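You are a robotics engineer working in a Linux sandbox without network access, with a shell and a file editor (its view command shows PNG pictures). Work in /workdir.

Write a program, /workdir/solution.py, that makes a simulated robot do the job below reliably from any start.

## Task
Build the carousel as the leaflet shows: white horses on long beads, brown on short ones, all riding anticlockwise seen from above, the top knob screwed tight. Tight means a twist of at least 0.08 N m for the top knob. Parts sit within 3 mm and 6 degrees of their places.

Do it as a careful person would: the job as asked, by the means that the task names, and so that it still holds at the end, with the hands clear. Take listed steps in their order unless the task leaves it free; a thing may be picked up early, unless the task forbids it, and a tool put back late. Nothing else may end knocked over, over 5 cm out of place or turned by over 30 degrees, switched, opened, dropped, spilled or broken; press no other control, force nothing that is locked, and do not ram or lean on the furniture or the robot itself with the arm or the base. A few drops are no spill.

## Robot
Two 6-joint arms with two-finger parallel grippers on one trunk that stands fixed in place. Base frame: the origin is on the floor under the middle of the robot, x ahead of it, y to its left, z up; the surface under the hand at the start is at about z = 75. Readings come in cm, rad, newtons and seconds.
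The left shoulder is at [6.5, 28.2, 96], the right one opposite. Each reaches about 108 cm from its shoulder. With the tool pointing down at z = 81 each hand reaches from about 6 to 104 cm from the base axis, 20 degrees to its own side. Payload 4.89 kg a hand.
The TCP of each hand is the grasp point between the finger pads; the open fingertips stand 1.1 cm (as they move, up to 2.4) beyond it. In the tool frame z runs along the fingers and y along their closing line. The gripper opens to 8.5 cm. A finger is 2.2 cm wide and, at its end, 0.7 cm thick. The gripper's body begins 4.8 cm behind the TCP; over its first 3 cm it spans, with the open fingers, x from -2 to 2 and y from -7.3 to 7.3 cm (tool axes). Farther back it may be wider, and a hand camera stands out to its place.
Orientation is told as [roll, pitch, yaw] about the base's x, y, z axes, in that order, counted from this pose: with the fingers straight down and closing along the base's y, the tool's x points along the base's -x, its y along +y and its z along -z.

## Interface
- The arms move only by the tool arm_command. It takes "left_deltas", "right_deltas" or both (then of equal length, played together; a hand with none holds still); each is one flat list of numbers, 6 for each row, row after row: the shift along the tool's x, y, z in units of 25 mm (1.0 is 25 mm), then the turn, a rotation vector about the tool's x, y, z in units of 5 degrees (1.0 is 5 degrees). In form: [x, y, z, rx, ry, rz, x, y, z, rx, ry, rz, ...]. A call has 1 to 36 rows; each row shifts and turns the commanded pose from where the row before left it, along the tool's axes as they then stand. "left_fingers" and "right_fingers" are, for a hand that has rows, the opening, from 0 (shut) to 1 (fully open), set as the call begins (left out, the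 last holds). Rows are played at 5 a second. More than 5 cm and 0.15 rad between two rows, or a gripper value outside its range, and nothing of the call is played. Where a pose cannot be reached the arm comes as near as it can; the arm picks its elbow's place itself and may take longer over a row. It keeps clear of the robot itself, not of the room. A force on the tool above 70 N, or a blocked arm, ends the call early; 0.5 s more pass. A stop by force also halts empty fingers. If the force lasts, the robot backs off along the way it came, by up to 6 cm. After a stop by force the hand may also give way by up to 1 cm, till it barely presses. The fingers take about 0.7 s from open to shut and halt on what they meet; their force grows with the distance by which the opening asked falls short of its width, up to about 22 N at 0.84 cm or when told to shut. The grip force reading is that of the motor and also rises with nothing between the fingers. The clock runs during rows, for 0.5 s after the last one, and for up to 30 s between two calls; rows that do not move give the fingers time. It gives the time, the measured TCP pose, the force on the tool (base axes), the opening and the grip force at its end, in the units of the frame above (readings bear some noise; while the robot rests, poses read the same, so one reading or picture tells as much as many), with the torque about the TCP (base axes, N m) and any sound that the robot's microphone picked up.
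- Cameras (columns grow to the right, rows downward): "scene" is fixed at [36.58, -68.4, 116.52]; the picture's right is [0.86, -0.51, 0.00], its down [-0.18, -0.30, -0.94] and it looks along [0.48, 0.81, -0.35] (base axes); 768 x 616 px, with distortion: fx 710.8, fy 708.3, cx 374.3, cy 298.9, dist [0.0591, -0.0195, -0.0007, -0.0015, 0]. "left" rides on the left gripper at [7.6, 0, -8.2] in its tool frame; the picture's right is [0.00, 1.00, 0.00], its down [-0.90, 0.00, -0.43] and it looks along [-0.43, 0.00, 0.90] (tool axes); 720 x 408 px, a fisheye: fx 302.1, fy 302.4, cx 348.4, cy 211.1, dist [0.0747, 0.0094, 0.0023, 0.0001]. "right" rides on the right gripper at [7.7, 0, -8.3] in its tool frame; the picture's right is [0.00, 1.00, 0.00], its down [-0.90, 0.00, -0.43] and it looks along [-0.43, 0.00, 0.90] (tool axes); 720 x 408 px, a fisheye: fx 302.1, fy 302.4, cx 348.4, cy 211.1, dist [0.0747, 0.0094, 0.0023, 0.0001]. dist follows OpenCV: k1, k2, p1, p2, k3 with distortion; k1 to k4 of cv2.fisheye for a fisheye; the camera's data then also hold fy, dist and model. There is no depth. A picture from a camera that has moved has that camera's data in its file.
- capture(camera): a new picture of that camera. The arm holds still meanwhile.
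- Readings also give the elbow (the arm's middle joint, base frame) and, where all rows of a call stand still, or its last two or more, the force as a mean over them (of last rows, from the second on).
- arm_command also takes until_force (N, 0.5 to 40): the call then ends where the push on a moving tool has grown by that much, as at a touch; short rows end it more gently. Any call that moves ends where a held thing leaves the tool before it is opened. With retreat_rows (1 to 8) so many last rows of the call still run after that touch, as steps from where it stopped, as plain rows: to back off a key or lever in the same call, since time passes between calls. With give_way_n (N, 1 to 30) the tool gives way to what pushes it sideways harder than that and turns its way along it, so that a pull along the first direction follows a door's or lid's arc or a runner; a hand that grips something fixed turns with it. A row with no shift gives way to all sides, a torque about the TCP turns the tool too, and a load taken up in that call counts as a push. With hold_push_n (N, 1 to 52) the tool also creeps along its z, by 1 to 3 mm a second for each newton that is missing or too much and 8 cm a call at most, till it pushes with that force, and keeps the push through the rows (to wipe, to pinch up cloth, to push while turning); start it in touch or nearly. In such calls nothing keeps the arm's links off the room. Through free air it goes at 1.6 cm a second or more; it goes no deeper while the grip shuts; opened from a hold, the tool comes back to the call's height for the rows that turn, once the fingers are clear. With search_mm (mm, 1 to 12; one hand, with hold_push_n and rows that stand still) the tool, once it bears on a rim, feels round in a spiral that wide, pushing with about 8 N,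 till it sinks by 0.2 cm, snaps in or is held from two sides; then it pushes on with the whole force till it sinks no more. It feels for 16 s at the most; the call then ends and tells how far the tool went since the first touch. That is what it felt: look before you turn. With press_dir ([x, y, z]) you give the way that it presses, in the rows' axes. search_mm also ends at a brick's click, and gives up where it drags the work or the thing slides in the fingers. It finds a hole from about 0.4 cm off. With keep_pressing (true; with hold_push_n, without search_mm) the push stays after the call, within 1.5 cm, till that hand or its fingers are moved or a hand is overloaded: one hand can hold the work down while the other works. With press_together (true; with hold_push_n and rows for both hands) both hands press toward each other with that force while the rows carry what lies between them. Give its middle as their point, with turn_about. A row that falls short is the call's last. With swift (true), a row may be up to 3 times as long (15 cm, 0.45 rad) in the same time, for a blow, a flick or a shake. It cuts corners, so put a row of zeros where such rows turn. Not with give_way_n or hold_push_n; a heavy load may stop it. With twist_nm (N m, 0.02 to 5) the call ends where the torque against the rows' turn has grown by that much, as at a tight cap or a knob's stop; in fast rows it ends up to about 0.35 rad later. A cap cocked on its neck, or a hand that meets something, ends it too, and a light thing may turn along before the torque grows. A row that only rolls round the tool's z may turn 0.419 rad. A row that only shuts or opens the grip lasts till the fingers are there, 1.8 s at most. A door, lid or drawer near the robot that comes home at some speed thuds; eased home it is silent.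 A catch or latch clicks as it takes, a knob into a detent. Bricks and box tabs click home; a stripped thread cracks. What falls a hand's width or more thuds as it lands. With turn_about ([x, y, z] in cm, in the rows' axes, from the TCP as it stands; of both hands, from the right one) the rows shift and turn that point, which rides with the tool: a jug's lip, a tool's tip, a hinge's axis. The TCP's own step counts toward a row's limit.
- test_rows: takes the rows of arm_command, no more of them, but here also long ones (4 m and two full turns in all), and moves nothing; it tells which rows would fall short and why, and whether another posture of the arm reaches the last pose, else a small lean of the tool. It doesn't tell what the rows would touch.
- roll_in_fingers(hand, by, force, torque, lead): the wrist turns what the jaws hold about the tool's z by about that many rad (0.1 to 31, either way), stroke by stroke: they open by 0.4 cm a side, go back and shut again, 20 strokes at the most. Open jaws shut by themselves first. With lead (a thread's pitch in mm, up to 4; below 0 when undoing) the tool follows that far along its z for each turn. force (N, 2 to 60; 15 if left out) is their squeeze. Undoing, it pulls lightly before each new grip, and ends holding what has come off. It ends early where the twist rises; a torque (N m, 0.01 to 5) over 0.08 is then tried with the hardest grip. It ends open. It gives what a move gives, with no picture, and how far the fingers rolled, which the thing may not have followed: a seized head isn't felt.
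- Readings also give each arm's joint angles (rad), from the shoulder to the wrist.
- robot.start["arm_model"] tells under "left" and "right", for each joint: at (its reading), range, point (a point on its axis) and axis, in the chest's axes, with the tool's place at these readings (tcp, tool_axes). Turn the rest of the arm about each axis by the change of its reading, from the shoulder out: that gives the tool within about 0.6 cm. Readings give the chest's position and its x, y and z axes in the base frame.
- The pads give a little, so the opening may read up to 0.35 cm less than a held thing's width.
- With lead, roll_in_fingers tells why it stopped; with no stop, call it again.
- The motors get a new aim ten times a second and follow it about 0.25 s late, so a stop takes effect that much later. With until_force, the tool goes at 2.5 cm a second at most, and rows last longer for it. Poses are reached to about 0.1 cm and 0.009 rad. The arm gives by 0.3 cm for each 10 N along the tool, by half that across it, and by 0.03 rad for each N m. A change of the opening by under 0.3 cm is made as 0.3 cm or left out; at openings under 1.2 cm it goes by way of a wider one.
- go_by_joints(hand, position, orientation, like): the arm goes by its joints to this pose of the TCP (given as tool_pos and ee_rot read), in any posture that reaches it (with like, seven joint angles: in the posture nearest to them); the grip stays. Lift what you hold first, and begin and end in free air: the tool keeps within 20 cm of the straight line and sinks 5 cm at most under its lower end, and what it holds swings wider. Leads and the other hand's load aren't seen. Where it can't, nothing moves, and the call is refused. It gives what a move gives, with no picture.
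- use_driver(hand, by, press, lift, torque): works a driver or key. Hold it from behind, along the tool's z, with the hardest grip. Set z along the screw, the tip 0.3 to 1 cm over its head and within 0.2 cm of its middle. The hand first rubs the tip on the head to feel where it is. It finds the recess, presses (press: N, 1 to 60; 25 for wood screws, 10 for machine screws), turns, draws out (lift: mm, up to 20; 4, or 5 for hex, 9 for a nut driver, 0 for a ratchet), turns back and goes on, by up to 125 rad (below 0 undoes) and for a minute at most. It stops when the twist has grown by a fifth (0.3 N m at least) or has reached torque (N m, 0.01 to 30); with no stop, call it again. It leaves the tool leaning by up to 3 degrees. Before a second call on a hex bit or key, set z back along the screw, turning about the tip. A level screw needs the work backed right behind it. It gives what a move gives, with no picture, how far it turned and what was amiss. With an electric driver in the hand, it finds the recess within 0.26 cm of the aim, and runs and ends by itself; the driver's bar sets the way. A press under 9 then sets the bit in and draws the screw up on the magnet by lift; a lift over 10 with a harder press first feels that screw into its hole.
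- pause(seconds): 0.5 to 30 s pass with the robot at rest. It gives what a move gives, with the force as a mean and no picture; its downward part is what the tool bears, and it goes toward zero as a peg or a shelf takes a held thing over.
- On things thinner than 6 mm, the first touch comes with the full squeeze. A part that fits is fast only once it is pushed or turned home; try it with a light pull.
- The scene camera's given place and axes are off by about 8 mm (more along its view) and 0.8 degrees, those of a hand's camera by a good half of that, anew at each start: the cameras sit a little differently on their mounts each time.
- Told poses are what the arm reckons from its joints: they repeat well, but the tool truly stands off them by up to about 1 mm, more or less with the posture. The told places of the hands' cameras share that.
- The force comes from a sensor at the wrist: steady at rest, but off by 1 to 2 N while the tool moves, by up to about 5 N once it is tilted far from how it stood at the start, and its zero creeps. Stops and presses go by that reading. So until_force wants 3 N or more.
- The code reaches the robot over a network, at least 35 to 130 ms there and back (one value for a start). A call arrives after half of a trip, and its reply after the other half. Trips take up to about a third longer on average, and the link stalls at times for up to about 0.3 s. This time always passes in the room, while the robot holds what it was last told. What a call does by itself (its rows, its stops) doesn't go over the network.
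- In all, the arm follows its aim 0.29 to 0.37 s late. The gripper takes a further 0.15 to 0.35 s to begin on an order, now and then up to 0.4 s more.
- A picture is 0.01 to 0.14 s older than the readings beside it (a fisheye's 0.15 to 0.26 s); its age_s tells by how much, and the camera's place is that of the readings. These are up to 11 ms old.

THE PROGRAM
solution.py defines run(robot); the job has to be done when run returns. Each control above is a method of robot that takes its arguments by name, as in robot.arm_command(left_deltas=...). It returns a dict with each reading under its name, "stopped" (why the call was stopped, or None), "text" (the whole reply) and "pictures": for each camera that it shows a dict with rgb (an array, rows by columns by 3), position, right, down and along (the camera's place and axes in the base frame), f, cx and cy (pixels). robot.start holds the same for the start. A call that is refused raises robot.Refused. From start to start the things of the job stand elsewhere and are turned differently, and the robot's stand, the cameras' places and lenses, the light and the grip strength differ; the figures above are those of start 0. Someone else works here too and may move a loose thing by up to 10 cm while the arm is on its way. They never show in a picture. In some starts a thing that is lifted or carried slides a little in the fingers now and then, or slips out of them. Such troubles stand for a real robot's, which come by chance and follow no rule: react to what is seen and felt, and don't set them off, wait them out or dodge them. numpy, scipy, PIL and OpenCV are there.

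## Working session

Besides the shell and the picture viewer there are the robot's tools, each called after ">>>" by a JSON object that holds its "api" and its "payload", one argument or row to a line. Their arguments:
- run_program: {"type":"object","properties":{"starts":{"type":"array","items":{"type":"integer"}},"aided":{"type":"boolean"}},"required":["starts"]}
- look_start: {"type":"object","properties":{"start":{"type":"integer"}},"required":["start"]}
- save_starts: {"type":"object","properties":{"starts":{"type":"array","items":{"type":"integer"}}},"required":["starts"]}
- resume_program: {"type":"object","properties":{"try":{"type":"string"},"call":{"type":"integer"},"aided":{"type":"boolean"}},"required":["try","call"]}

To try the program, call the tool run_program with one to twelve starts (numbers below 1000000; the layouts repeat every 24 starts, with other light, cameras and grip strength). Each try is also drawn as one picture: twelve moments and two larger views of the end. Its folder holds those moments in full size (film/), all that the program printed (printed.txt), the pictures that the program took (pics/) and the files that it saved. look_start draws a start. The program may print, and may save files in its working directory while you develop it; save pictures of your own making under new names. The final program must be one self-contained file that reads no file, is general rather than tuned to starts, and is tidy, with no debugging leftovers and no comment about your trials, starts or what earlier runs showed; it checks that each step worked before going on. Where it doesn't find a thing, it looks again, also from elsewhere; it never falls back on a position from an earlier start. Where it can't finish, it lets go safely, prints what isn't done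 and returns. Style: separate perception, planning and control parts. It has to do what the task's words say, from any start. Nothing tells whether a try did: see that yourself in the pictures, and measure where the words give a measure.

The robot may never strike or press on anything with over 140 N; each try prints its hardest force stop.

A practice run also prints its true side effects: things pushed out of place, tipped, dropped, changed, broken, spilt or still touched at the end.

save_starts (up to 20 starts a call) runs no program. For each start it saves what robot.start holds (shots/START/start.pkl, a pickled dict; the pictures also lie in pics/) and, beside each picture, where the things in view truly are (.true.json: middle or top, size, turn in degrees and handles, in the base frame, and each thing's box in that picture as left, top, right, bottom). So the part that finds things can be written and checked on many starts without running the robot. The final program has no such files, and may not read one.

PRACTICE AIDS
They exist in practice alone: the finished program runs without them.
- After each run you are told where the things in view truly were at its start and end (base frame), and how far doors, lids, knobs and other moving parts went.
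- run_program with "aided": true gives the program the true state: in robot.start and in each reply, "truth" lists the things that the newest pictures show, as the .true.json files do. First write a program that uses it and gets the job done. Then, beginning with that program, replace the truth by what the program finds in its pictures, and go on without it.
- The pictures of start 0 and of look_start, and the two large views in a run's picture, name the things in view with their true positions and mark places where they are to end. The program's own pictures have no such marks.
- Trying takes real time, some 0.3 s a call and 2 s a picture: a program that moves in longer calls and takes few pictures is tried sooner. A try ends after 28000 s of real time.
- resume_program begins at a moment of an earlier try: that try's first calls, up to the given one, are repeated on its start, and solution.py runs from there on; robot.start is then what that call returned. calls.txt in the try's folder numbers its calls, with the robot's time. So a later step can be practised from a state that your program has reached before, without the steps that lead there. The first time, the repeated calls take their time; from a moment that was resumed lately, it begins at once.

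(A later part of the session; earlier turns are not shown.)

View /workdir/v/leaf.png

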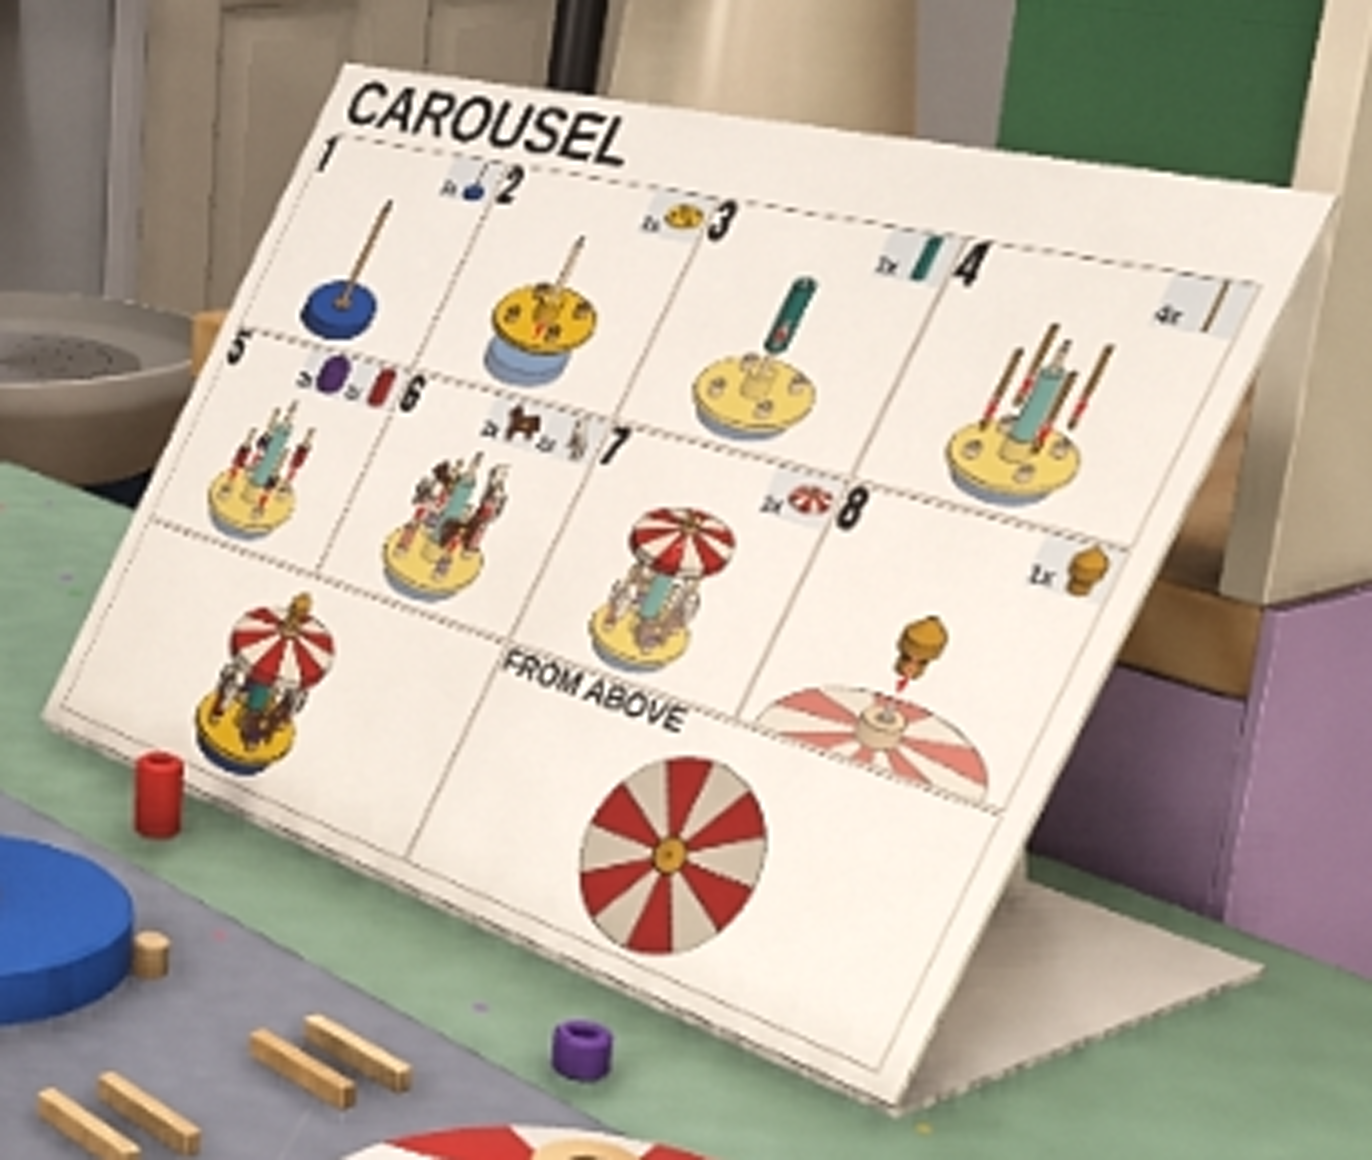

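View /workdir/v/parts.png

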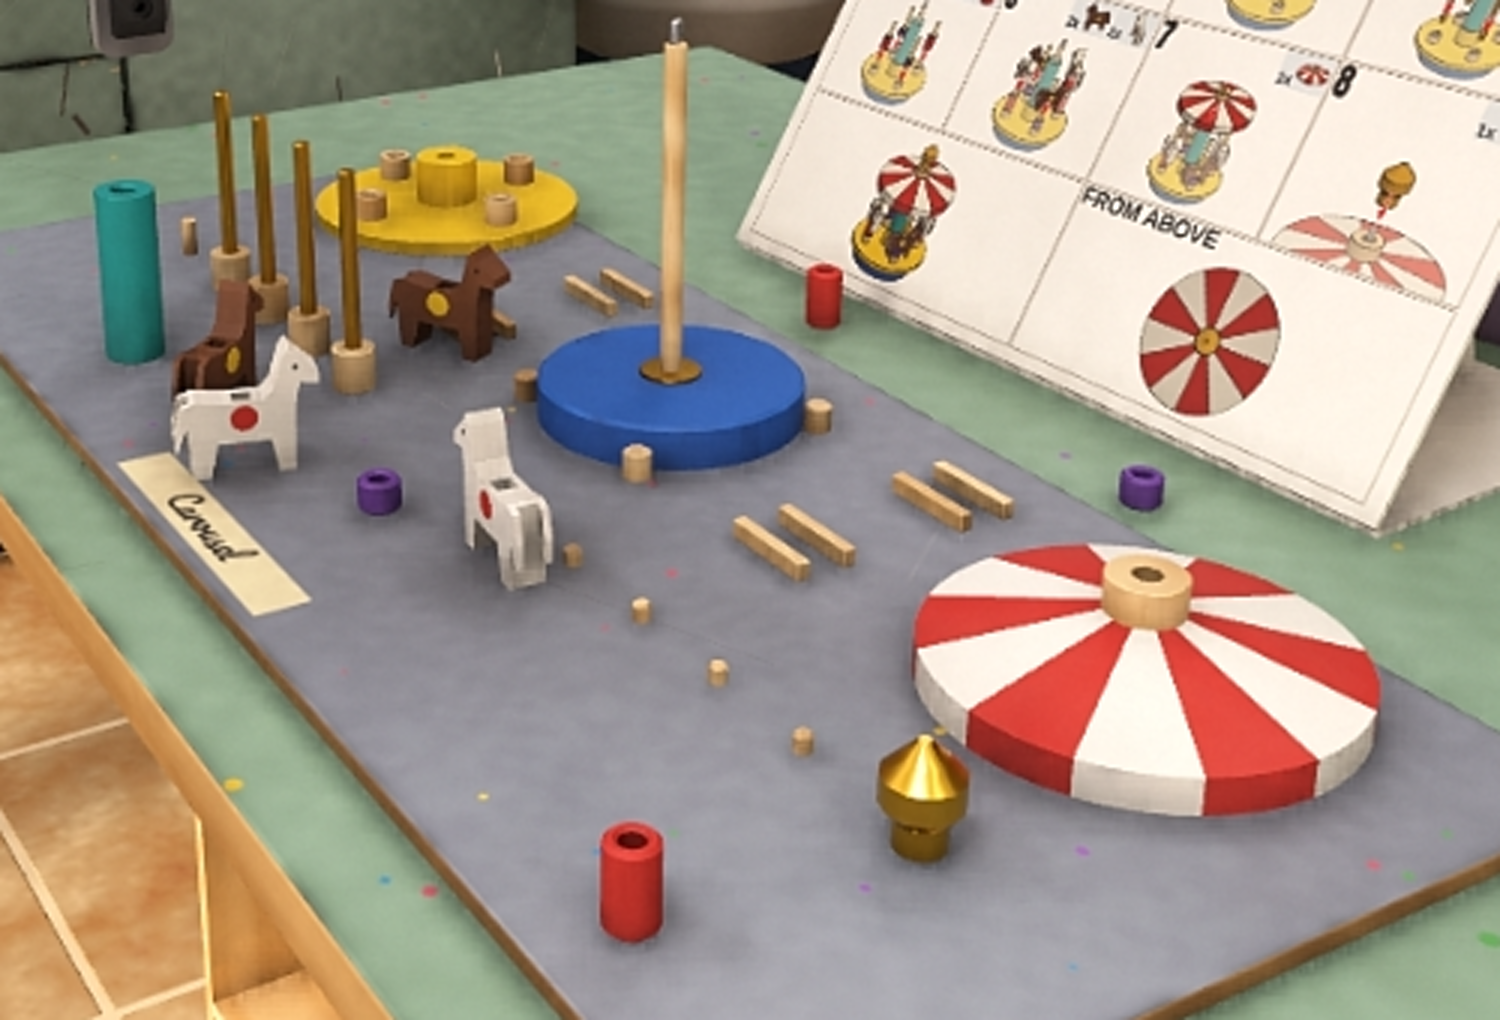

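View /workdir/v/all0.png

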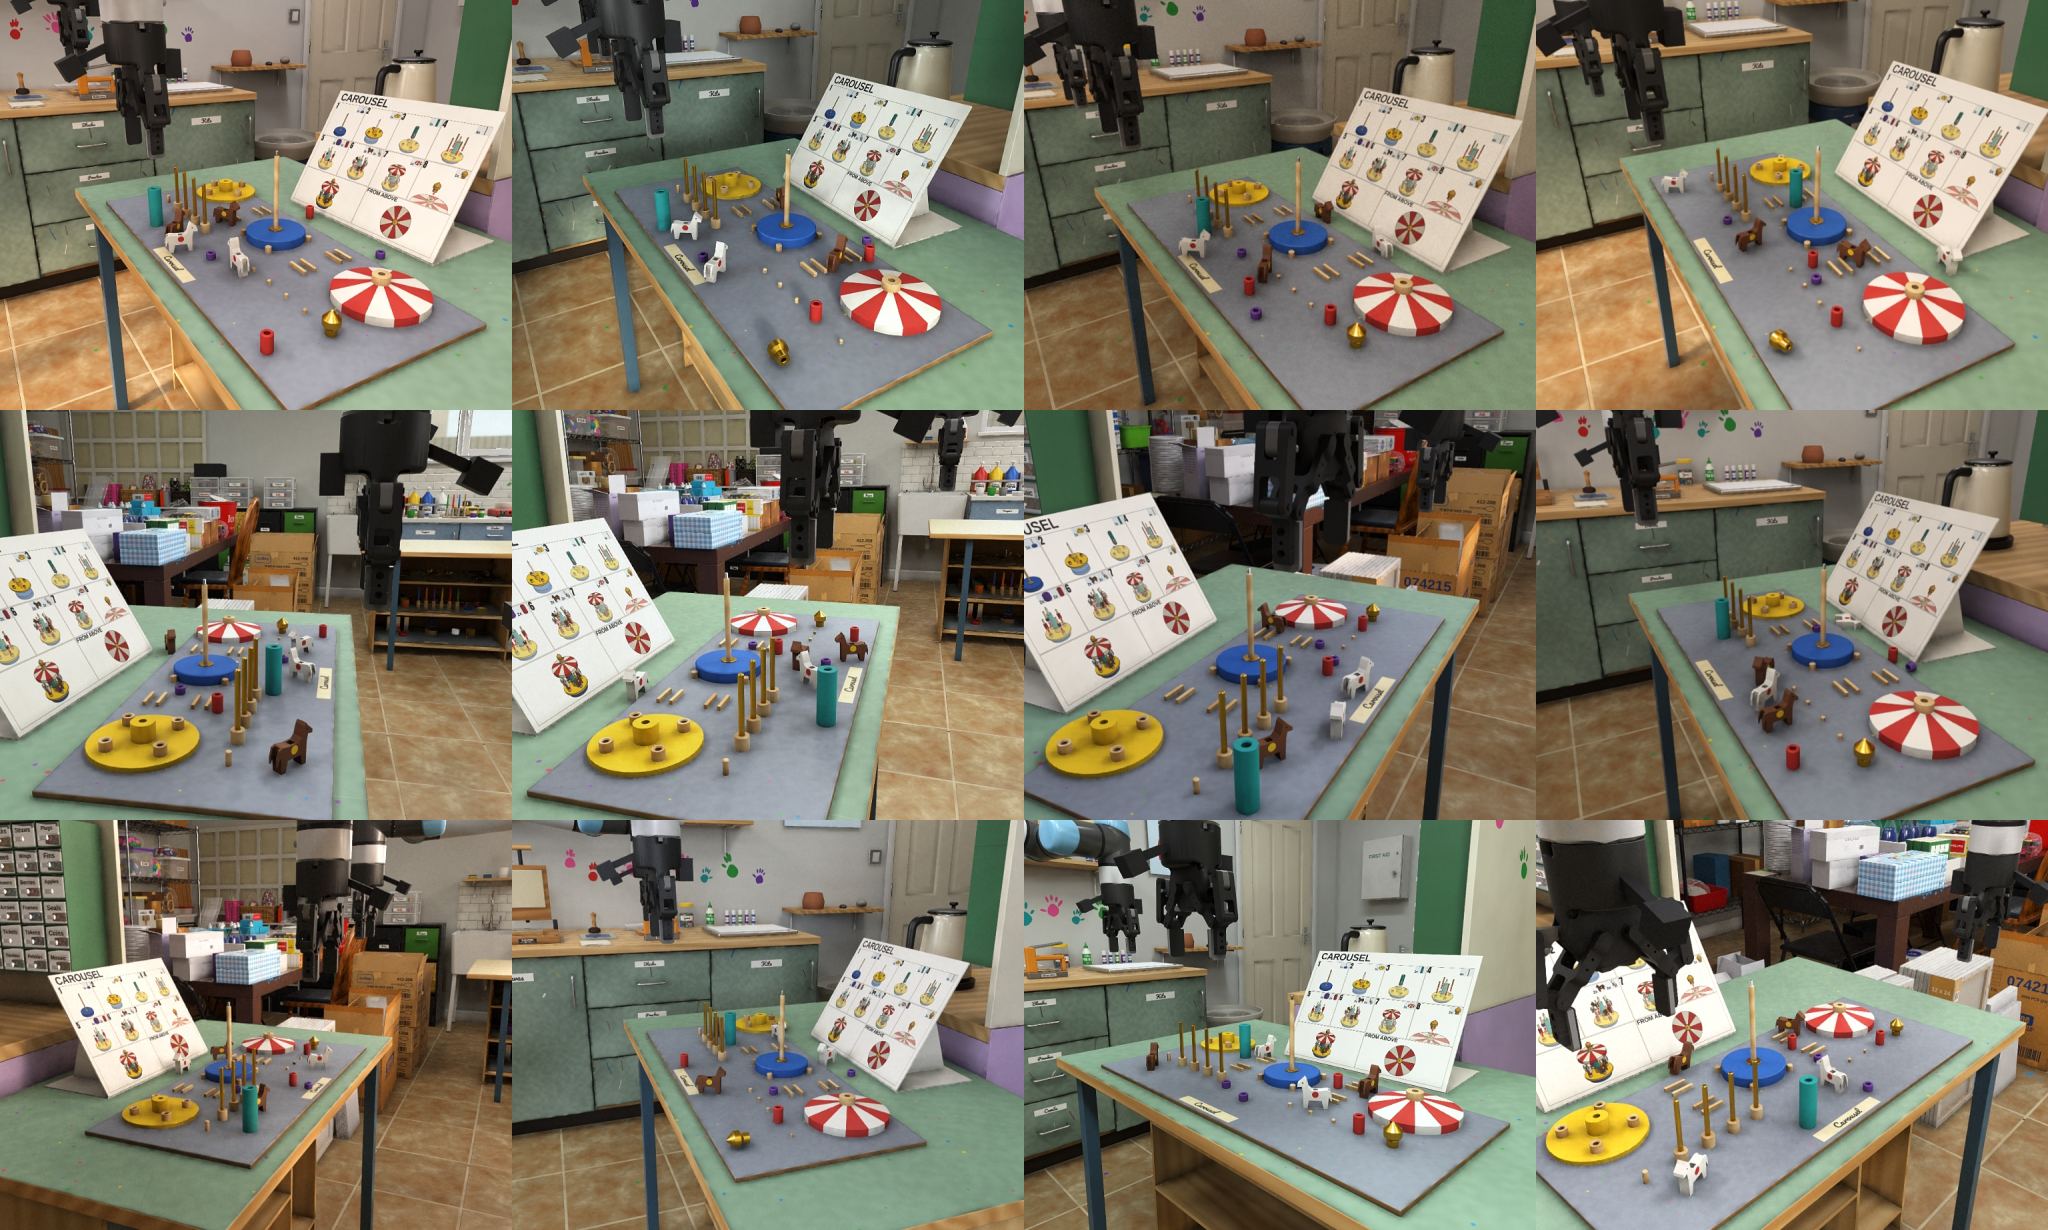

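View /workdir/v/all1.png

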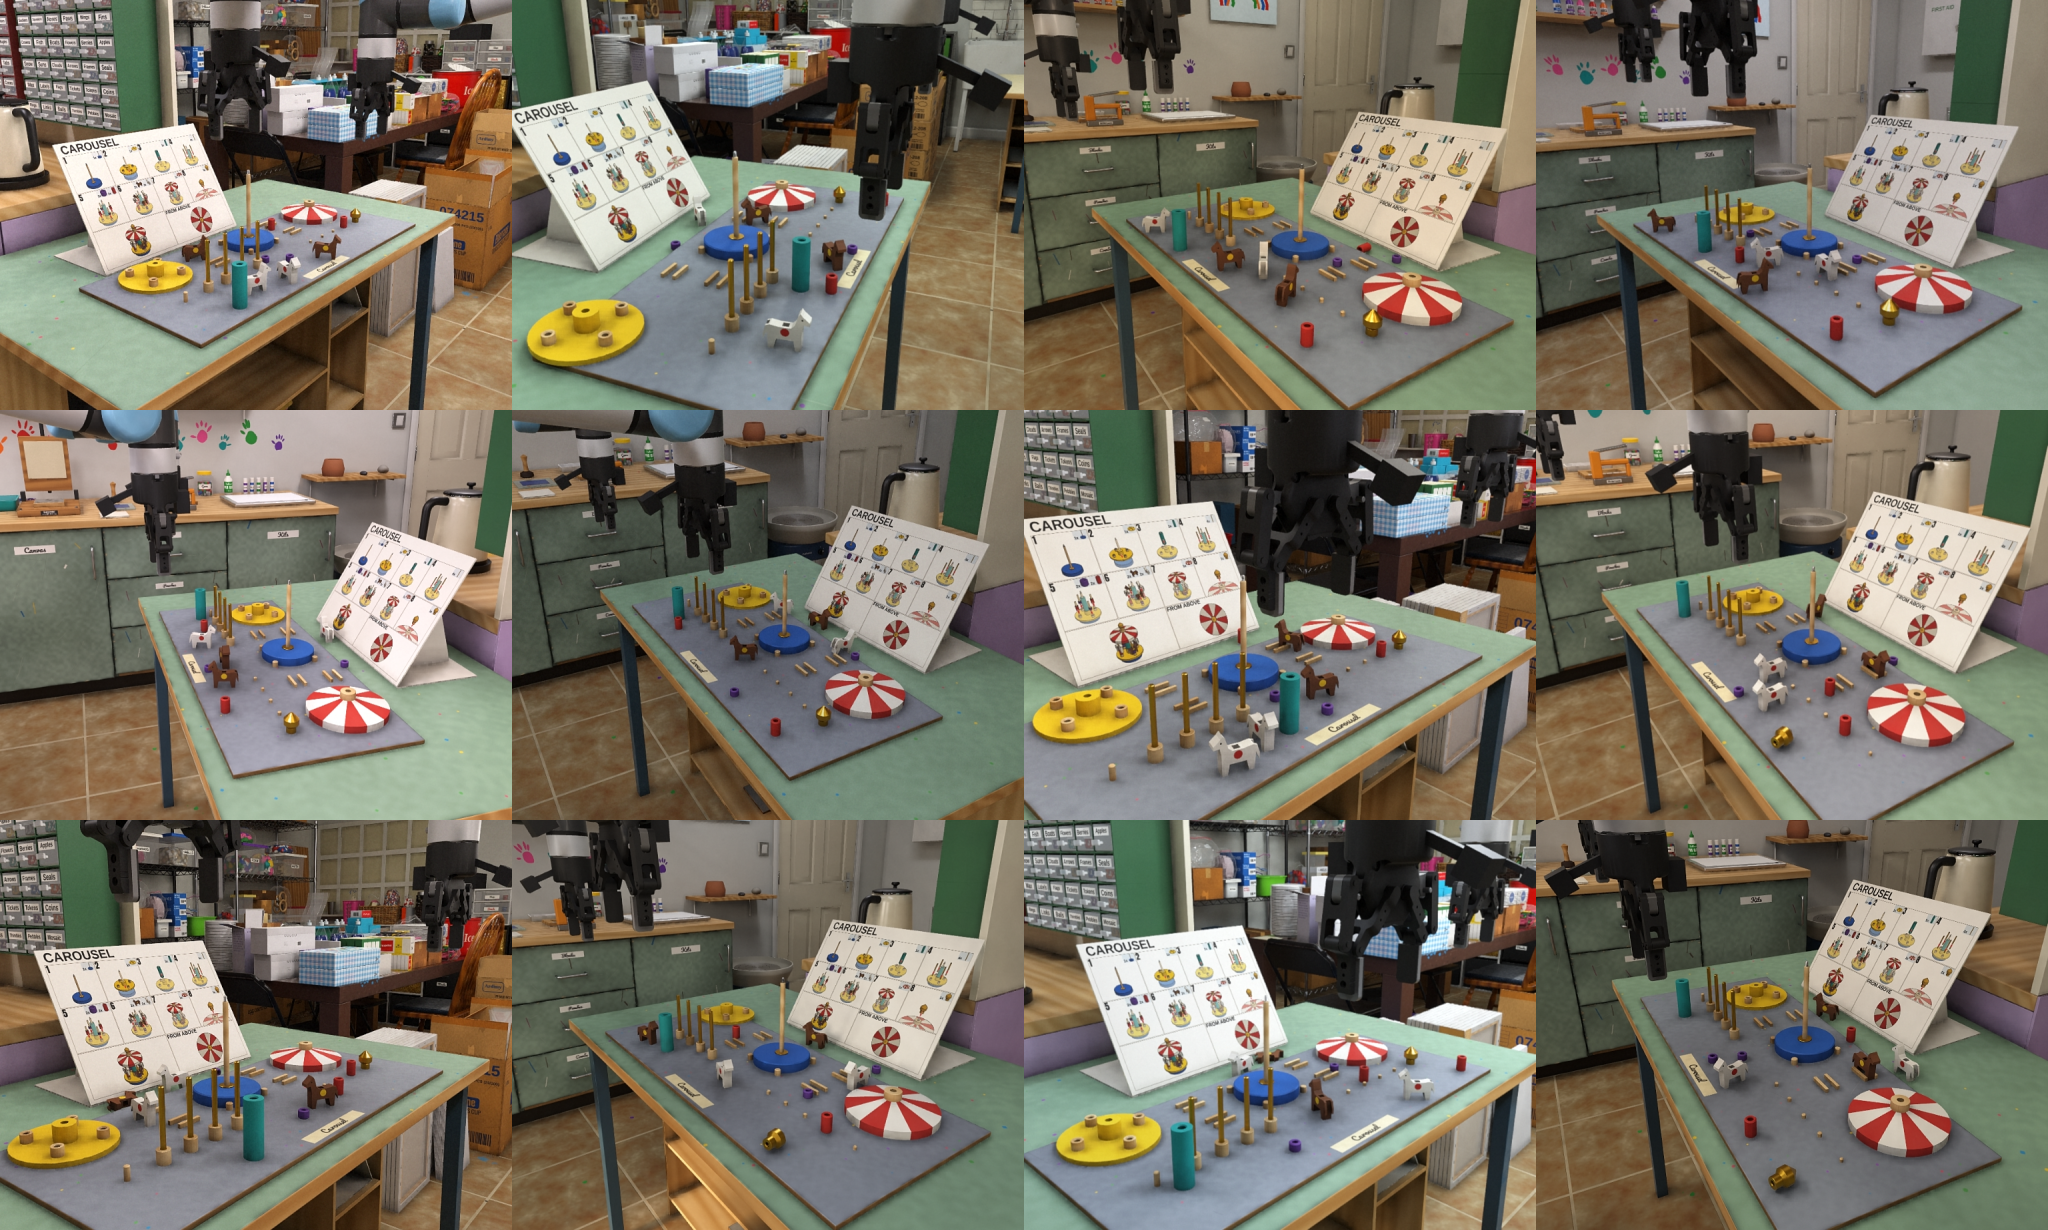

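```bash
cd /workdir; cat > tr.py <<'E'
import json,sys,pickle
def truth(i):
    out=[]
    for c in ['scene','right','left']:
        for t in json.load(open(f'shots/{i}/pics/000_{c}.true.json'))['things']:
            if not any(o['name']==t['name'] and o['centre']==t['centre'] for o in out): out.append(t)
    return sorted(out,key=lambda t:t['name'])
if __name__=='__main__':
  for i in range(24):
    d=pickle.load(open(f'shots/{i}/start.pkl','rb'))
    T=truth(i)
    print('==',i,len(T),d['left_tool_pos'],d['right_tool_pos'],d['chest position'],d['pictures']['scene']['position'])
    s=''
    for t in T:
        n=t['name'].split()
        n=n[1][:4] if n[1]!='bead' else n[0][0]+'b'
        s+=f" {n}({t['centre'][0]},{t['centre'][1]},{t['centre'][2]}"+(f",y{t['yaw']:.0f}" if n in('hors','cano') or t['tilt'] else '')+(f",T{t['tilt']}" if t['tilt'] else '')+')'
        ex=set(t)-{'name','centre','size','yaw','tilt','foot_top_z','box'}
        if ex: s+=str({k:t[k] for k in ex})
    print(s)
E
python3 tr.py
```

```text
== 0 16 [55.66, 30.44, 109.74] [55.5, -7.69, 101.41] [0.02, -0.01, 96.01] [ 36.58 -68.4  116.52]
 deck(89.3,34.7,77.6) hors(71.8,-3.9,78.7,y84) hors(79.9,16.2,78.7,y-61) hors(66.4,9.0,78.7,y-15) hors(67.7,15.1,78.7,y40) pole(74.0,29.5,81.2) pole(74.0,24.5,81.2) pole(74.0,19.5,81.2) pole(74.0,14.5,81.2) colu(66.6,23.4,80.1) lb(98.8,11.5,76.5) lb(64.3,-25.3,77.4) sb(98.1,-11.5,75.7) sb(69.6,2.6,76.6) cano(86.5,-23.0,78.1,y-90) knob(74.0,-26.5,77.8)
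== 1 16 [60.62, 33.43, 109.48] [54.86, -11.59, 106.1] [0.01, 0.01, 96.0] [ 37.05 -72.39 122.78]
 deck(86.5,27.0,77.6) hors(66.3,-7.0,78.7,y37) hors(86.1,-15.2,78.7,y29) hors(67.1,8.1,78.7,y-34) hors(91.8,11.5,78.7,y-109) pole(74.0,24.5,81.2) pole(74.0,19.5,81.2) pole(74.0,14.5,81.2) pole(74.0,9.5,81.2) colu(64.6,14.3,80.1) lb(92.6,-16.6,77.4) lb(74.0,-25.5,77.4) sb(66.3,-1.4,76.6) sb(97.6,-10.5,75.7) cano(86.5,-28.0,78.1,y-90) knob(64.7,-29.8,77.3,y-100,T90)
== 2 16 [56.39, 25.58, 104.94] [54.28, -13.92, 107.47] [-0.0, -0.01, 96.0] [ 40.83 -72.72 121.75]
 deck(91.5,28.4,77.6) hors(101.3,-12.8,77.8,y78) hors(101.3,5.8,77.8,y-97) hors(69.8,5.4,78.7,y-38) hors(77.4,-8.6,78.7,y46) pole(79.0,24.5,81.2) pole(79.0,19.5,81.2) pole(79.0,14.5,81.2) pole(79.0,9.5,81.2) colu(74.9,12.4,80.1) lb(72.4,-11.8,77.4) lb(79.0,-25.5,77.4) sb(70.1,-18.1,76.6) sb(77.3,0.3,76.6) cano(91.5,-28.0,78.1,y-90) knob(79.0,-31.5,77.8)
== 3 16 [51.45, 22.26, 102.93] [51.72, -21.51, 109.35] [0.0, 0.01, 95.99] [ 41.51 -76.69 128.79]
 deck(90.6,22.0,77.6) hors(99.8,-26.6,77.8,y-107) hors(85.2,-18.4,78.7,y-66) hors(64.7,24.0,78.7,y-31) hors(70.9,-5.1,78.7,y9) pole(74.0,19.5,81.2) pole(74.0,14.5,81.2) pole(74.0,9.5,81.2) pole(74.0,4.5,81.2) colu(86.1,5.2,80.1) lb(78.2,-16.0,77.4) lb(74.0,-30.5,77.4) sb(76.4,-20.3,76.6) sb(70.1,5.1,76.6) cano(86.5,-33.0,78.1,y-90) knob(64.2,-30.8,77.3,y-73,T90)
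== 4 16 [58.15, 44.17, 100.91] [53.51, -16.51, 110.82] [-0.0, 0.0, 96.01] [ 62.14  92.07 109.67]
 deck(86.5,32.0,77.6) hors(68.4,-11.1,78.7,y46) hors(96.8,-10.1,77.8,y118) hors(67.4,3.8,78.7,y-34) hors(66.3,34.3,78.7,y-129) pole(74.0,29.5,81.2) pole(74.0,24.5,81.2) pole(74.0,19.5,81.2) pole(74.0,14.5,81.2) colu(71.4,11.3,80.1) lb(79.0,20.4,77.4) lb(64.2,-24.7,77.4) sb(86.9,14.4,76.6) sb(71.3,-5.0,76.6) cano(86.5,-23.0,78.1,y-90) knob(74.0,-26.5,77.8)
== 5 16 [67.84, 35.82, 105.07] [54.92, -10.89, 108.83] [0.01, -0.0, 96.0] [ 59.22  82.04 111.84]
 deck(91.5,27.0,77.6) hors(101.6,12.0,77.8,y95) hors(77.9,-5.7,78.7,y83) hors(74.3,2.0,78.7,y-37) hors(69.3,-11.6,78.7,y22) pole(79.0,24.5,81.2) pole(79.0,19.5,81.2) pole(79.0,14.5,81.2) pole(79.0,9.5,81.2) colu(69.6,14.6,80.1) lb(83.6,-11.3,77.4) lb(70.1,-23.1,77.4) sb(73.4,-7.2,76.6) sb(89.3,-12.8,76.6) cano(91.5,-28.0,78.1,y-90) knob(79.0,-31.5,77.8)
== 6 16 [57.79, 28.86, 108.78] [62.21, -29.59, 102.76] [0.0, 0.01, 96.0] [ 39.43  70.34 120.37]
 deck(90.8,22.9,77.6) hors(65.9,-6.0,78.7,y-107) hors(89.9,-22.0,78.7,y-5) hors(64.3,5.8,78.7,y106) hors(69.3,16.2,78.7,y-118) pole(74.0,19.5,81.2) pole(74.0,14.5,81.2) pole(74.0,9.5,81.2) pole(74.0,4.5,81.2) colu(67.4,24.8,80.1) lb(72.5,-9.6,77.4) lb(74.0,-30.5,77.4) sb(78.1,-18.9,76.6) sb(73.0,-13.6,76.6) cano(86.5,-33.0,78.1,y-90) knob(74.0,-36.5,77.8)
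== 7 16 [57.18, 21.13, 102.25] [50.95, -23.31, 109.48] [0.0, 0.0, 96.0] [ 43.23 -81.32 118.61]
 deck(86.5,22.0,77.6) hors(68.0,-17.4,78.7,y33) hors(67.3,-23.9,78.7,y7) hors(98.5,7.0,75.7,y-118,T90) hors(70.7,-10.3,78.7,y-136) pole(74.0,19.5,81.2) pole(74.0,14.5,81.2) pole(74.0,9.5,81.2) pole(74.0,4.5,81.2) colu(70.3,10.7,80.1) lb(96.2,-12.8,76.5) lb(65.3,-33.1,77.4) sb(97.1,-17.2,75.8,y96,T90) sb(89.3,4.9,76.6) cano(86.5,-33.0,78.1,y-90) knob(74.0,-36.5,77.8)
== 8 16 [55.33, 32.78, 108.05] [61.24, -17.91, 110.08] [-0.0, -0.01, 95.98] [ 31.61 109.45 117.12]
 deck(91.5,22.0,77.6) hors(72.2,-20.6,78.7,y-155) hors(98.5,-17.6,78.7,y-145) hors(103.5,-5.5,77.8,y91) hors(74.3,13.6,78.7,y-114) pole(79.0,19.5,81.2) pole(79.0,14.5,81.2) pole(79.0,9.5,81.2) pole(79.0,4.5,81.2) colu(71.8,22.2,80.1) lb(73.4,-4.6,77.4) lb(79.0,-30.5,77.4) sb(83.2,4.6,76.6) sb(69.5,-4.1,76.6) cano(91.5,-33.0,78.1,y-90) knob(79.0,-36.5,77.8)
== 9 16 [63.52, 33.04, 106.88] [55.92, -22.51, 109.75] [-0.01, -0.01, 95.98] [  37.38 -116.42  121.99]
 deck(92.6,28.5,77.6) hors(97.1,-4.2,77.8,y-150) hors(66.2,-13.4,78.7,y-28) hors(92.5,14.8,78.7,y-85) hors(78.4,24.4,78.7,y-107) pole(74.0,19.5,81.2) pole(74.0,14.5,81.2) pole(74.0,9.5,81.2) pole(74.0,4.5,81.2) colu(79.4,15.2,80.1) lb(64.6,3.2,77.4) lb(74.0,-30.5,77.4) sb(77.9,-18.4,76.6) sb(98.9,-12.9,75.7) cano(86.5,-33.0,78.1,y-90) knob(64.4,-36.5,77.3,y-5,T90)
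== 10 16 [70.76, 39.11, 102.83] [52.84, -18.82, 104.98] [0.01, 0.0, 96.0] [ 17.78 -69.14 107.61]
 deck(93.3,26.7,77.6) hors(77.0,-18.8,78.7,y128) hors(88.9,-22.3,78.7,y5) hors(92.2,10.3,78.7,y1) hors(68.4,23.1,78.7,y47) pole(74.0,19.5,81.2) pole(74.0,14.5,81.2) pole(74.0,9.5,81.2) pole(74.0,4.5,81.2) colu(88.9,14.3,80.1) lb(87.7,-15.7,77.4) lb(74.0,-30.5,77.4) sb(72.0,0.5,76.6) sb(69.9,-7.4,76.6) cano(86.5,-33.0,78.1,y-90) knob(74.0,-36.5,77.8)
== 11 16 [64.12, 34.16, 108.59] [60.58, -28.53, 101.03] [0.0, 0.01, 96.01] [ 24.85  57.19 128.45]
 deck(93.6,24.1,77.6) hors(75.7,-10.9,78.7,y-3) hors(95.6,-21.6,78.7,y-156) hors(73.8,21.5,78.7,y112) hors(100.6,2.9,78.2,y-71,T14) pole(79.0,19.5,81.2) pole(79.0,14.5,81.2) pole(79.0,9.5,81.2) pole(79.0,4.5,81.2) colu(71.5,0.4,80.1) lb(90.8,-16.9,77.4) lb(79.0,-30.5,77.4) sb(70.5,-14.5,76.6) sb(83.6,-16.5,76.6) cano(91.5,-33.0,78.1,y-90) knob(79.0,-36.5,77.8)
== 12 16 [62.08, 18.94, 109.29] [59.56, -20.82, 104.15] [-0.01, -0.0, 96.0] [  2.52  85.44 122.96]
 deck(86.5,17.0,77.6) hors(65.0,0.7,78.7,y162) hors(65.8,-14.7,78.7,y-155) hors(66.8,8.8,78.7,y-108) hors(87.4,4.7,78.7,y-125) pole(74.0,14.5,81.2) pole(74.0,9.5,81.2) pole(74.0,4.5,81.2) pole(74.0,-0.5,81.2) colu(65.0,15.5,80.1) lb(87.3,-22.2,77.4) lb(74.0,-35.5,77.4) sb(74.7,-4.0,76.6) sb(71.1,-8.1,76.6) cano(86.5,-38.0,78.1,y-90) knob(74.0,-41.5,77.8)
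== 13 16 [58.21, 38.98, 101.71] [60.95, -15.33, 104.53] [-0.0, 0.0, 95.99] [ 49.88  88.34 117.61]
 deck(96.8,37.6,77.6) hors(103.3,-5.7,77.8,y-49) hors(91.2,-7.6,78.7,y45) hors(70.6,30.6,78.7,y-172) hors(71.4,5.3,78.7,y132) pole(79.0,29.5,81.2) pole(79.0,24.5,81.2) pole(79.0,19.5,81.2) pole(79.0,14.5,81.2) colu(74.0,15.0,80.1) lb(69.2,14.4,77.4) lb(69.3,-28.1,77.4) sb(101.0,7.8,75.7) sb(69.7,-1.0,76.6) cano(91.5,-23.0,78.1,y-90) knob(79.0,-26.5,77.8)
== 14 16 [54.49, 39.31, 102.72] [55.38, -8.0, 110.42] [0.01, 0.0, 96.0] [ 35.41 -66.28 111.54]
 deck(94.3,33.3,77.6) hors(77.0,-1.4,78.7,y55) hors(74.7,-11.8,78.7,y30) hors(69.0,31.3,78.7,y-34) hors(72.8,4.2,78.7,y168) pole(79.0,29.5,81.2) pole(79.0,24.5,81.2) pole(79.0,19.5,81.2) pole(79.0,14.5,81.2) colu(69.1,18.2,80.1) lb(101.8,-2.5,75.8,y98,T90) lb(69.6,-23.5,77.4) sb(103.3,-10.0,75.7) sb(90.8,-6.2,76.6) cano(91.5,-23.0,78.1,y-90) knob(79.0,-26.5,77.8)
== 15 16 [62.69, 36.14, 111.29] [54.42, -13.52, 109.59] [0.01, -0.01, 95.99] [ 26.51 -63.57 110.42]
 deck(86.5,32.0,77.6) hors(72.3,1.9,78.7,y155) hors(64.3,-5.9,78.7,y-20) hors(78.0,-9.0,78.7,y-97) hors(64.4,34.0,78.7,y145) pole(74.0,29.5,81.2) pole(74.0,24.5,81.2) pole(74.0,19.5,81.2) pole(74.0,14.5,81.2) colu(66.4,16.3,80.1) lb(68.9,6.5,77.4) lb(65.2,-24.7,77.4) sb(86.7,-7.9,76.6) sb(78.7,17.9,76.6) cano(86.5,-23.0,78.1,y-90) knob(74.0,-26.5,77.8)
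== 16 16 [63.09, 33.03, 101.9] [54.55, -12.9, 104.87] [-0.01, -0.0, 96.01] [  42.83 -107.52  129.03]
 deck(86.5,32.0,77.6) hors(67.3,15.2,78.7,y-22) hors(67.0,-6.2,78.7,y165) hors(98.5,13.1,77.8,y88) hors(69.7,3.5,78.7,y-95) pole(74.0,29.5,81.2) pole(74.0,24.5,81.2) pole(74.0,19.5,81.2) pole(74.0,14.5,81.2) colu(71.1,34.7,80.1) lb(69.9,25.3,77.4) lb(64.7,-16.5,77.4) sb(65.6,1.6,76.6) sb(94.8,-4.9,76.6) cano(86.5,-23.0,78.1,y-90) knob(74.0,-26.5,77.8)
== 17 16 [54.38, 25.36, 102.14] [56.44, -26.2, 107.87] [0.0, -0.0, 95.99] [  21.46 -104.68  137.33]
 deck(89.6,22.7,77.6) hors(94.8,-15.6,78.2,y3,T14) hors(73.1,-7.7,78.7,y151) hors(93.7,9.6,78.7,y145) hors(98.1,-1.3,77.8,y-73) pole(74.0,19.5,81.2) pole(74.0,14.5,81.2) pole(74.0,9.5,81.2) pole(74.0,4.5,81.2) colu(68.8,19.6,80.1) lb(66.4,14.0,77.4) lb(64.9,-34.8,77.4) sb(94.4,-20.2,76.6) sb(64.4,-19.9,76.6) cano(86.5,-33.0,78.1,y-90) knob(74.0,-36.5,77.8)
== 18 16 [55.25, 32.72, 103.15] [63.4, -17.11, 103.82] [0.02, 0.02, 96.0] [ 23.37  69.22 117.64]
 deck(95.4,35.1,77.6) hors(72.2,22.1,78.7,y165) hors(93.7,-5.7,78.7,y10) hors(70.2,28.7,78.7,y72) hors(76.2,5.6,78.7,y66) pole(79.0,34.5,81.2) pole(79.0,29.5,81.2) pole(79.0,24.5,81.2) pole(79.0,19.5,81.2) colu(72.2,16.8,80.1) lb(104.1,-2.7,76.5) lb(79.0,-15.5,77.4) sb(71.6,9.1,76.6) sb(80.0,11.8,76.6) cano(91.5,-18.0,78.1,y-90) knob(79.0,-21.5,77.8)
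== 19 16 [47.73, 29.43, 110.04] [60.77, -18.14, 105.44] [-0.02, 0.01, 95.99] [ 32.1  -79.46 126.05]
 deck(86.5,22.0,77.6) hors(67.8,-18.1,78.7,y-178) hors(90.0,-19.2,78.7,y-90) hors(72.3,-10.6,78.7,y178) hors(95.8,8.1,78.2,y21,T14) pole(74.0,19.5,81.2) pole(74.0,14.5,81.2) pole(74.0,9.5,81.2) pole(74.0,4.5,81.2) colu(69.4,24.2,80.1) lb(78.5,-20.5,77.4) lb(74.0,-30.5,77.4) sb(96.4,-17.5,75.7) sb(64.8,-12.3,76.6) cano(86.5,-33.0,78.1,y-90) knob(64.4,-27.7,77.3,y-160,T90)
== 20 16 [55.93, 43.25, 110.44] [54.29, -13.94, 103.05] [-0.01, -0.01, 95.98] [ 22.01  75.83 108.61]
 deck(89.4,34.0,77.6) hors(96.5,6.5,77.8,y77) hors(69.3,-1.4,78.7,y63) hors(87.0,21.6,78.7,y169) hors(98.2,17.1,75.7,y-102,T90) pole(74.0,29.5,81.2) pole(74.0,24.5,81.2) pole(74.0,19.5,81.2) pole(74.0,14.5,81.2) colu(65.8,20.8,80.1) lb(70.0,-8.7,77.4) lb(74.0,-20.5,77.4) sb(96.8,-5.6,75.8,y84,T90) sb(68.5,4.7,76.6) cano(86.5,-23.0,78.1,y-90) knob(74.0,-26.5,77.8)
== 21 16 [61.39, 32.35, 101.29] [53.78, -15.76, 109.6] [-0.01, 0.0, 95.99] [ 33.74 -69.74 115.49]
 deck(96.8,31.9,77.6) hors(74.9,-2.2,78.7,y-104) hors(103.1,3.3,77.8,y103) hors(94.1,-17.9,78.7,y-175) hors(71.7,26.1,78.7,y-76) pole(79.0,24.5,81.2) pole(79.0,19.5,81.2) pole(79.0,14.5,81.2) pole(79.0,9.5,81.2) colu(73.2,19.3,80.1) lb(89.8,16.6,77.4) lb(79.0,-25.5,77.4) sb(84.0,-15.6,76.6) sb(103.5,-14.7,75.7) cano(91.5,-28.0,78.1,y-90) knob(69.9,-24.3,77.3,y-168,T90)
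== 22 16 [51.09, 23.11, 106.71] [64.83, -24.55, 104.04] [0.02, -0.02, 95.99] [ 22.83  65.22 116.91]
 deck(94.3,28.5,77.6) hors(69.2,-17.0,78.7,y45) hors(103.4,-14.7,75.7,y-136,T90) hors(101.2,-4.4,77.8,y99) hors(77.2,-0.6,78.7,y-23) pole(79.0,24.5,81.2) pole(79.0,19.5,81.2) pole(79.0,14.5,81.2) pole(79.0,9.5,81.2) colu(76.5,28.0,80.1) lb(80.3,-17.0,77.4) lb(69.9,-35.3,77.4) sb(72.2,11.3,76.6) sb(87.8,-17.4,76.6) cano(91.5,-28.0,78.1,y-90) knob(79.0,-31.5,77.8)
== 23 16 [54.45, 24.99, 107.99] [54.04, -14.87, 103.34] [0.0, -0.02, 95.99] [ 42.93 -74.92 122.83]
 deck(86.5,27.0,77.6) hors(97.4,-16.1,77.8,y91) hors(90.0,-14.2,78.7,y-90) hors(67.4,-6.3,78.7,y-165) hors(97.0,11.5,77.8,y119) pole(74.0,24.5,81.2) pole(74.0,19.5,81.2) pole(74.0,14.5,81.2) pole(74.0,9.5,81.2) colu(67.9,24.6,80.1) lb(94.9,-2.1,77.4) lb(64.9,-20.7,77.4) sb(66.8,2.2,76.6) sb(72.1,0.6,76.6) cano(86.5,-28.0,78.1,y-90) knob(64.9,-32.0,77.3,y-168,T90)
```

```bash
mkdir -p /workdir/dev; cd /workdir; cat > dev/xlib.py <<'E'
import numpy as np, time, os, pickle
from scipy.spatial.transform import Rotation as Rot
R0=np.diag([-1.,1,-1])
def Rof(rpy): return Rot.from_euler('xyz',rpy).as_matrix()@R0
def ori(yaw=0,pitch=0,roll=0):
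    return Rot.from_euler('xyz',[roll,pitch,yaw],degrees=True).as_matrix()@R0
class X:
    def __init__(s,robot):
        s.r=robot; s.last=robot.start; s.n=0
    def pose(s,h): return np.array(s.last[h+'_tool_pos']),Rof(s.last[h+'_ee_rot'])
    def rows(s,h,p,R,step=3.0,turn=0.12):
        p0,Ra=s.pose(h); R=Ra if R is None else R
        rv=Rot.from_matrix(Ra.T@R).as_rotvec(); d=np.array(p,float)-p0
        n=max(1,int(np.ceil(max(np.linalg.norm(d)/step,np.linalg.norm(rv)/turn))))
        out=[]
        for i in range(n):
            Ri=Ra@Rot.from_rotvec(rv*i/n).as_matrix()
            out.append(np.r_[Ri.T@d/n/2.5,np.degrees(rv/n)/5])
        return out
    def cmd(s,h,rows,fingers=None,**k):
        for i in range(0,len(rows),36):
            a={h+'_deltas':[float(v) for r in rows[i:i+36] for v in r]}
            if fingers is not None: a[h+'_fingers']=fingers
            t=time.time()
            s.last=s.r.arm_command(**a,**k)
            s.dt=time.time()-t
            if s.last['stopped']: break
        return s.last
    def show(s,h,tag=''):
        L=s.last
        print(tag,h,'t',L['clock'],L[h+'_tool_pos'],L[h+'_ee_rot'],'F',L[h+'_force'],'w',L[h+'_grip_width'],L[h+'_finger_force'],'stop',L['stopped'],'pics',list(L.get('pictures',{})),'%.1fs'%s.dt)
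    def move(s,h,p,R=None,fingers=None,step=3.0,**k):
        s.cmd(h,s.rows(h,p,R,step),fingers,**k); s.show(h,str(np.round(p,2)))
        return s.last
    def grip(s,h,w):
        s.cmd(h,[np.zeros(6)],w/8.5); s.show(h,'grip %.2f'%w)
    def snap(s,cam,name):
        r=s.r.capture(camera=cam); p=r['pictures'][cam]
        d={k:v for k,v in p.items()}
        d['tool']={h:(s.last[h+'_tool_pos'],s.last[h+'_ee_rot'],s.last[h+'_grip_width']) for h in('left','right')}
        d['truth']=r.get('truth')
        pickle.dump(d,open(name+'.pkl','wb'))
        return r
E
cat > dev/e1.py <<'E'
def run(robot):
    x=X(robot)
    print(os.getcwd(), os.listdir('.'), os.path.exists('/workdir/dev'), os.cpu_count())
    print([a for a in dir(robot) if not a.startswith('_')])
    r=x.move('right',[70,-8,105],ori(0))
    print(r['text']); print(r.keys())
    r=x.snap('right','a0'); print(r['text'],r.keys())
    x.move('left',[55,45,110],ori(0))
    x.move('right',[85,-8,108],ori(0))
    x.move('right',[97,-4,100],ori(0,-25)); x.snap('right','leaf0')
    x.move('right',[100,4,99],ori(0,-25)); x.snap('right','leaf1')
    x.move('right',[100,12,99],ori(0,-25)); x.snap('right','leaf2')
    x.move('right',[103,10,96],ori(0,-25)); x.snap('right','leaf3')
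    x.move('right',[103,4,96],ori(0,-25)); x.snap('right','leaf4')
    x.move('right',[101,10,88],ori(0,-25)); x.snap('right','leaf5')
    x.move('right',[100,10,104],ori(0,-25))
    x.move('right',[84,4,104],ori(0)); x.snap('right','b0')
    x.move('right',[72,-4,100],ori(0))
    x.move('right',[73,-4,86],ori(0)); x.snap('right','h0')
    x.move('right',[85,-23,88],ori(0)); x.snap('right','c0')
    x.move('right',[74,-26.5,83],ori(0)); x.snap('right','k0')
    x.move('right',[60,-26.5,100],ori(0))
    x.move('left',[89,34.7,100],ori(0))
    x.move('left',[91,34.7,86],ori(0)); x.snap('left','d0')
    x.move('left',[91,34.7,95],ori(0))
    x.move('left',[76,24.7,92],ori(0)); x.snap('left','p0')
E
cat dev/xlib.py dev/e1.py > solution.py
```

```text
(no output)
```

>>> {"api": "run_program", "payload": {
  "starts": [0],
  "aided": true
}}

```text
start 0: the program ran to its end; ended at 33 s after 33 calls; force stops 0; side effects: none; picture: runs/003_start0/film.png
truly, at the start (base frame, cm): carousel deck middle [89.3, 34.7, 77.6], turned 143.0 degrees; centre column middle [66.6, 23.4, 80.1], turned -167.0 degrees; striped canopy middle [86.5, -23.0, 78.1], turned -90.0 degrees; carousel pole middle [74.0, 29.5, 81.2], turned -90.0 degrees; long bead middle [98.8, 11.5, 76.5], turned 108.0 degrees; carousel horse middle [71.8, -3.9, 78.7], turned 84.0 degrees; carousel pole middle [74.0, 24.5, 81.2], turned -90.0 degrees; short bead middle [98.1, -11.5, 75.7], turned -91.0 degrees; carousel horse middle [79.9, 16.2, 78.7], turned -61.0 degrees; carousel pole middle [74.0, 19.5, 81.2], turned -90.0 degrees; long bead middle [64.3, -25.3, 77.4], turned 178.0 degrees; carousel horse middle [66.4, 9.0, 78.7], turned -15.0 degrees; carousel pole middle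 [74.0, 14.5, 81.2], turned -90.0 degrees; short bead middle [69.6, 2.6, 76.6], turned -30.0 degrees; carousel horse middle [67.7, 15.1, 78.7], turned 40.0 degrees; top knob middle [74.0, -26.5, 77.8], turned -90.0 degrees
truly, at the end (base frame, cm): carousel deck middle [89.3, 34.7, 77.6], turned 143.0 degrees; centre column middle [66.6, 23.4, 80.1], turned -167.0 degrees; striped canopy middle [86.5, -23.0, 78.1], turned -90.0 degrees; carousel pole middle [74.0, 29.5, 81.2], turned -90.0 degrees; long bead middle [98.8, 11.5, 76.5], turned 108.0 degrees; carousel horse middle [71.8, -3.9, 78.7], turned 84.0 degrees; carousel pole middle [74.0, 24.5, 81.2], turned -90.0 degrees; short bead middle [98.1, -11.5, 75.7], turned -91.0 degrees; carousel horse middle [79.9, 16.2, 78.7], turned -61.0 degrees; carousel pole middle [74.0, 19.5, 81.2], turned -90.0 degrees; long bead middle [64.3, -25.3, 77.4], turned 178.0 degrees; carousel horse middle [66.4, 9.0, 78.7], turned -15.0 degrees; carousel pole middle [74.0, 14.5, 81.2], turned -90.0 degrees; short bead middle [69.6, 2.6, 76.6], turned -30.0 degrees; carousel horse middle [67.7, 15.1, 78.7], turned 40.0 degrees; top knob middle [74.0, -26.5, 77.8], turned -90.0 degrees
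's z of", 'chest position', 'chest axes', 'truth', 'pictures'])
taken dict_keys(['stopped', 'text', 'taken', 'truth', 'pictures'])
[ 55  45 110] left t 3.4 [54.99, 45.0, 109.96] [-0.002, -0.002, 0.0] F [1.0, -0.4, -0.6] w 8.51 0.0 stop None pics [] 4.4s
[ 85  -8 108] right t 5.3 [83.5, -8.07, 107.58] [0.0, -0.002, 0.002] F [0.1, -0.7, 0.2] w 8.51 0.0 stop None pics [] 4.8s
[ 97  -4 100] right t 7.6 [96.78, -4.12, 100.03] [0.005, -0.443, -0.005] F [1.6, 0.9, -0.3] w 8.51 0.2 stop None pics [] 7.3s
[100   4  99] right t 8.5 [96.76, -4.12, 100.02] [0.005, -0.443, -0.005] F [1.5, 0.9, -0.4] w 8.51 0.1 stop None pics [] 2.5s
[100  12  99] right t 9.4 [96.72, -3.87, 99.92] [0.005, -0.443, -0.005] F [1.3, 1.3, -0.1] w 8.51 0.1 stop None pics [] 2.0s
[103  10  96] right t 10.3 [96.71, -3.58, 99.76] [0.007, -0.447, -0.005] F [1.3, 1.8, 0.2] w 8.51 0.0 stop None pics [] 1.9s
[103   4  96] right t 11.2 [96.76, -3.49, 99.7] [0.007, -0.448, -0.005] F [1.0, 1.5, -0.3] w 8.51 0.0 stop None pics [] 3.0s
[101  10  88] right t 12.1 [96.79, -2.96, 99.11] [0.009, -0.452, -0.007] F [1.1, 1.3, -0.5] w 8.51 0.1 stop None pics [] 2.8s
[100  10 104] right t 13.0 [96.76, -2.77, 99.17] [0.011, -0.456, -0.007] F [0.8, 1.0, -0.8] w 8.51 0.0 stop None pics [] 1.8s
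[ 84   4 104] right t 13.9 [95.18, -2.07, 99.69] [0.012, -0.41, -0.007] F [1.4, 1.4, -0.7] w 8.51 0.0 stop None pics [] 1.9s
[ 72  -4 100] right t 16.2 [71.98, -4.1, 100.04] [0.002, -0.004, -0.002] F [0.2, 0.2, 0.2] w 8.51 0.0 stop None pics [] 5.2s
[73 -4 86] right t 17.9 [72.95, -4.01, 85.95] [-0.002, 0.004, 0.007] F [0.4, 0.0, 0.5] w 8.51 0.1 stop None pics [] 4.3s
[ 85 -23  88] right t 20.2 [84.99, -23.04, 88.05] [0.003, 0.004, 0.0] F [0.4, 0.4, 0.1] w 8.51 0.1 stop None pics [] 3.6s
[ 74.  -26.5  83. ] right t 21.9 [73.95, -26.45, 82.96] [0.0, -0.01, -0.002] F [1.0, -0.5, 0.5] w 8.51 0.1 stop None pics [] 3.0s
[ 60.  -26.5 100. ] right t 24.2 [60.09, -26.48, 99.98] [-0.004, 0.002, -0.001] F [0.6, -0.4, 0.2] w 8.51 0.0 stop None pics [] 3.6s
[ 89.   34.7 100. ] left t 27.4 [88.87, 34.71, 99.94] [0.0, 0.0, 0.0] F [0.7, -1.0, 0.2] w 8.51 0.1 stop None pics [] 6.7s
[91.  34.7 86. ] left t 29.1 [91.02, 34.73, 86.03] [0.0, 0.0, 0.0] F [0.8, 0.2, 1.7] w 8.51 0.1 stop None pics [] 5.3s
[91.  34.7 95. ] left t 30.4 [91.06, 34.74, 94.92] [0.0, -0.002, 0.0] F [1.1, -0.6, -0.1] w 8.51 0.1 stop None pics [] 3.4s
[76.  24.7 92. ] left t 32.5 [75.95, 24.76, 92.06] [0.0, -0.002, 0.0] F [1.3, -0.9, 0.5] w 8.51 0.1 stop None pics [] 4.2s
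```

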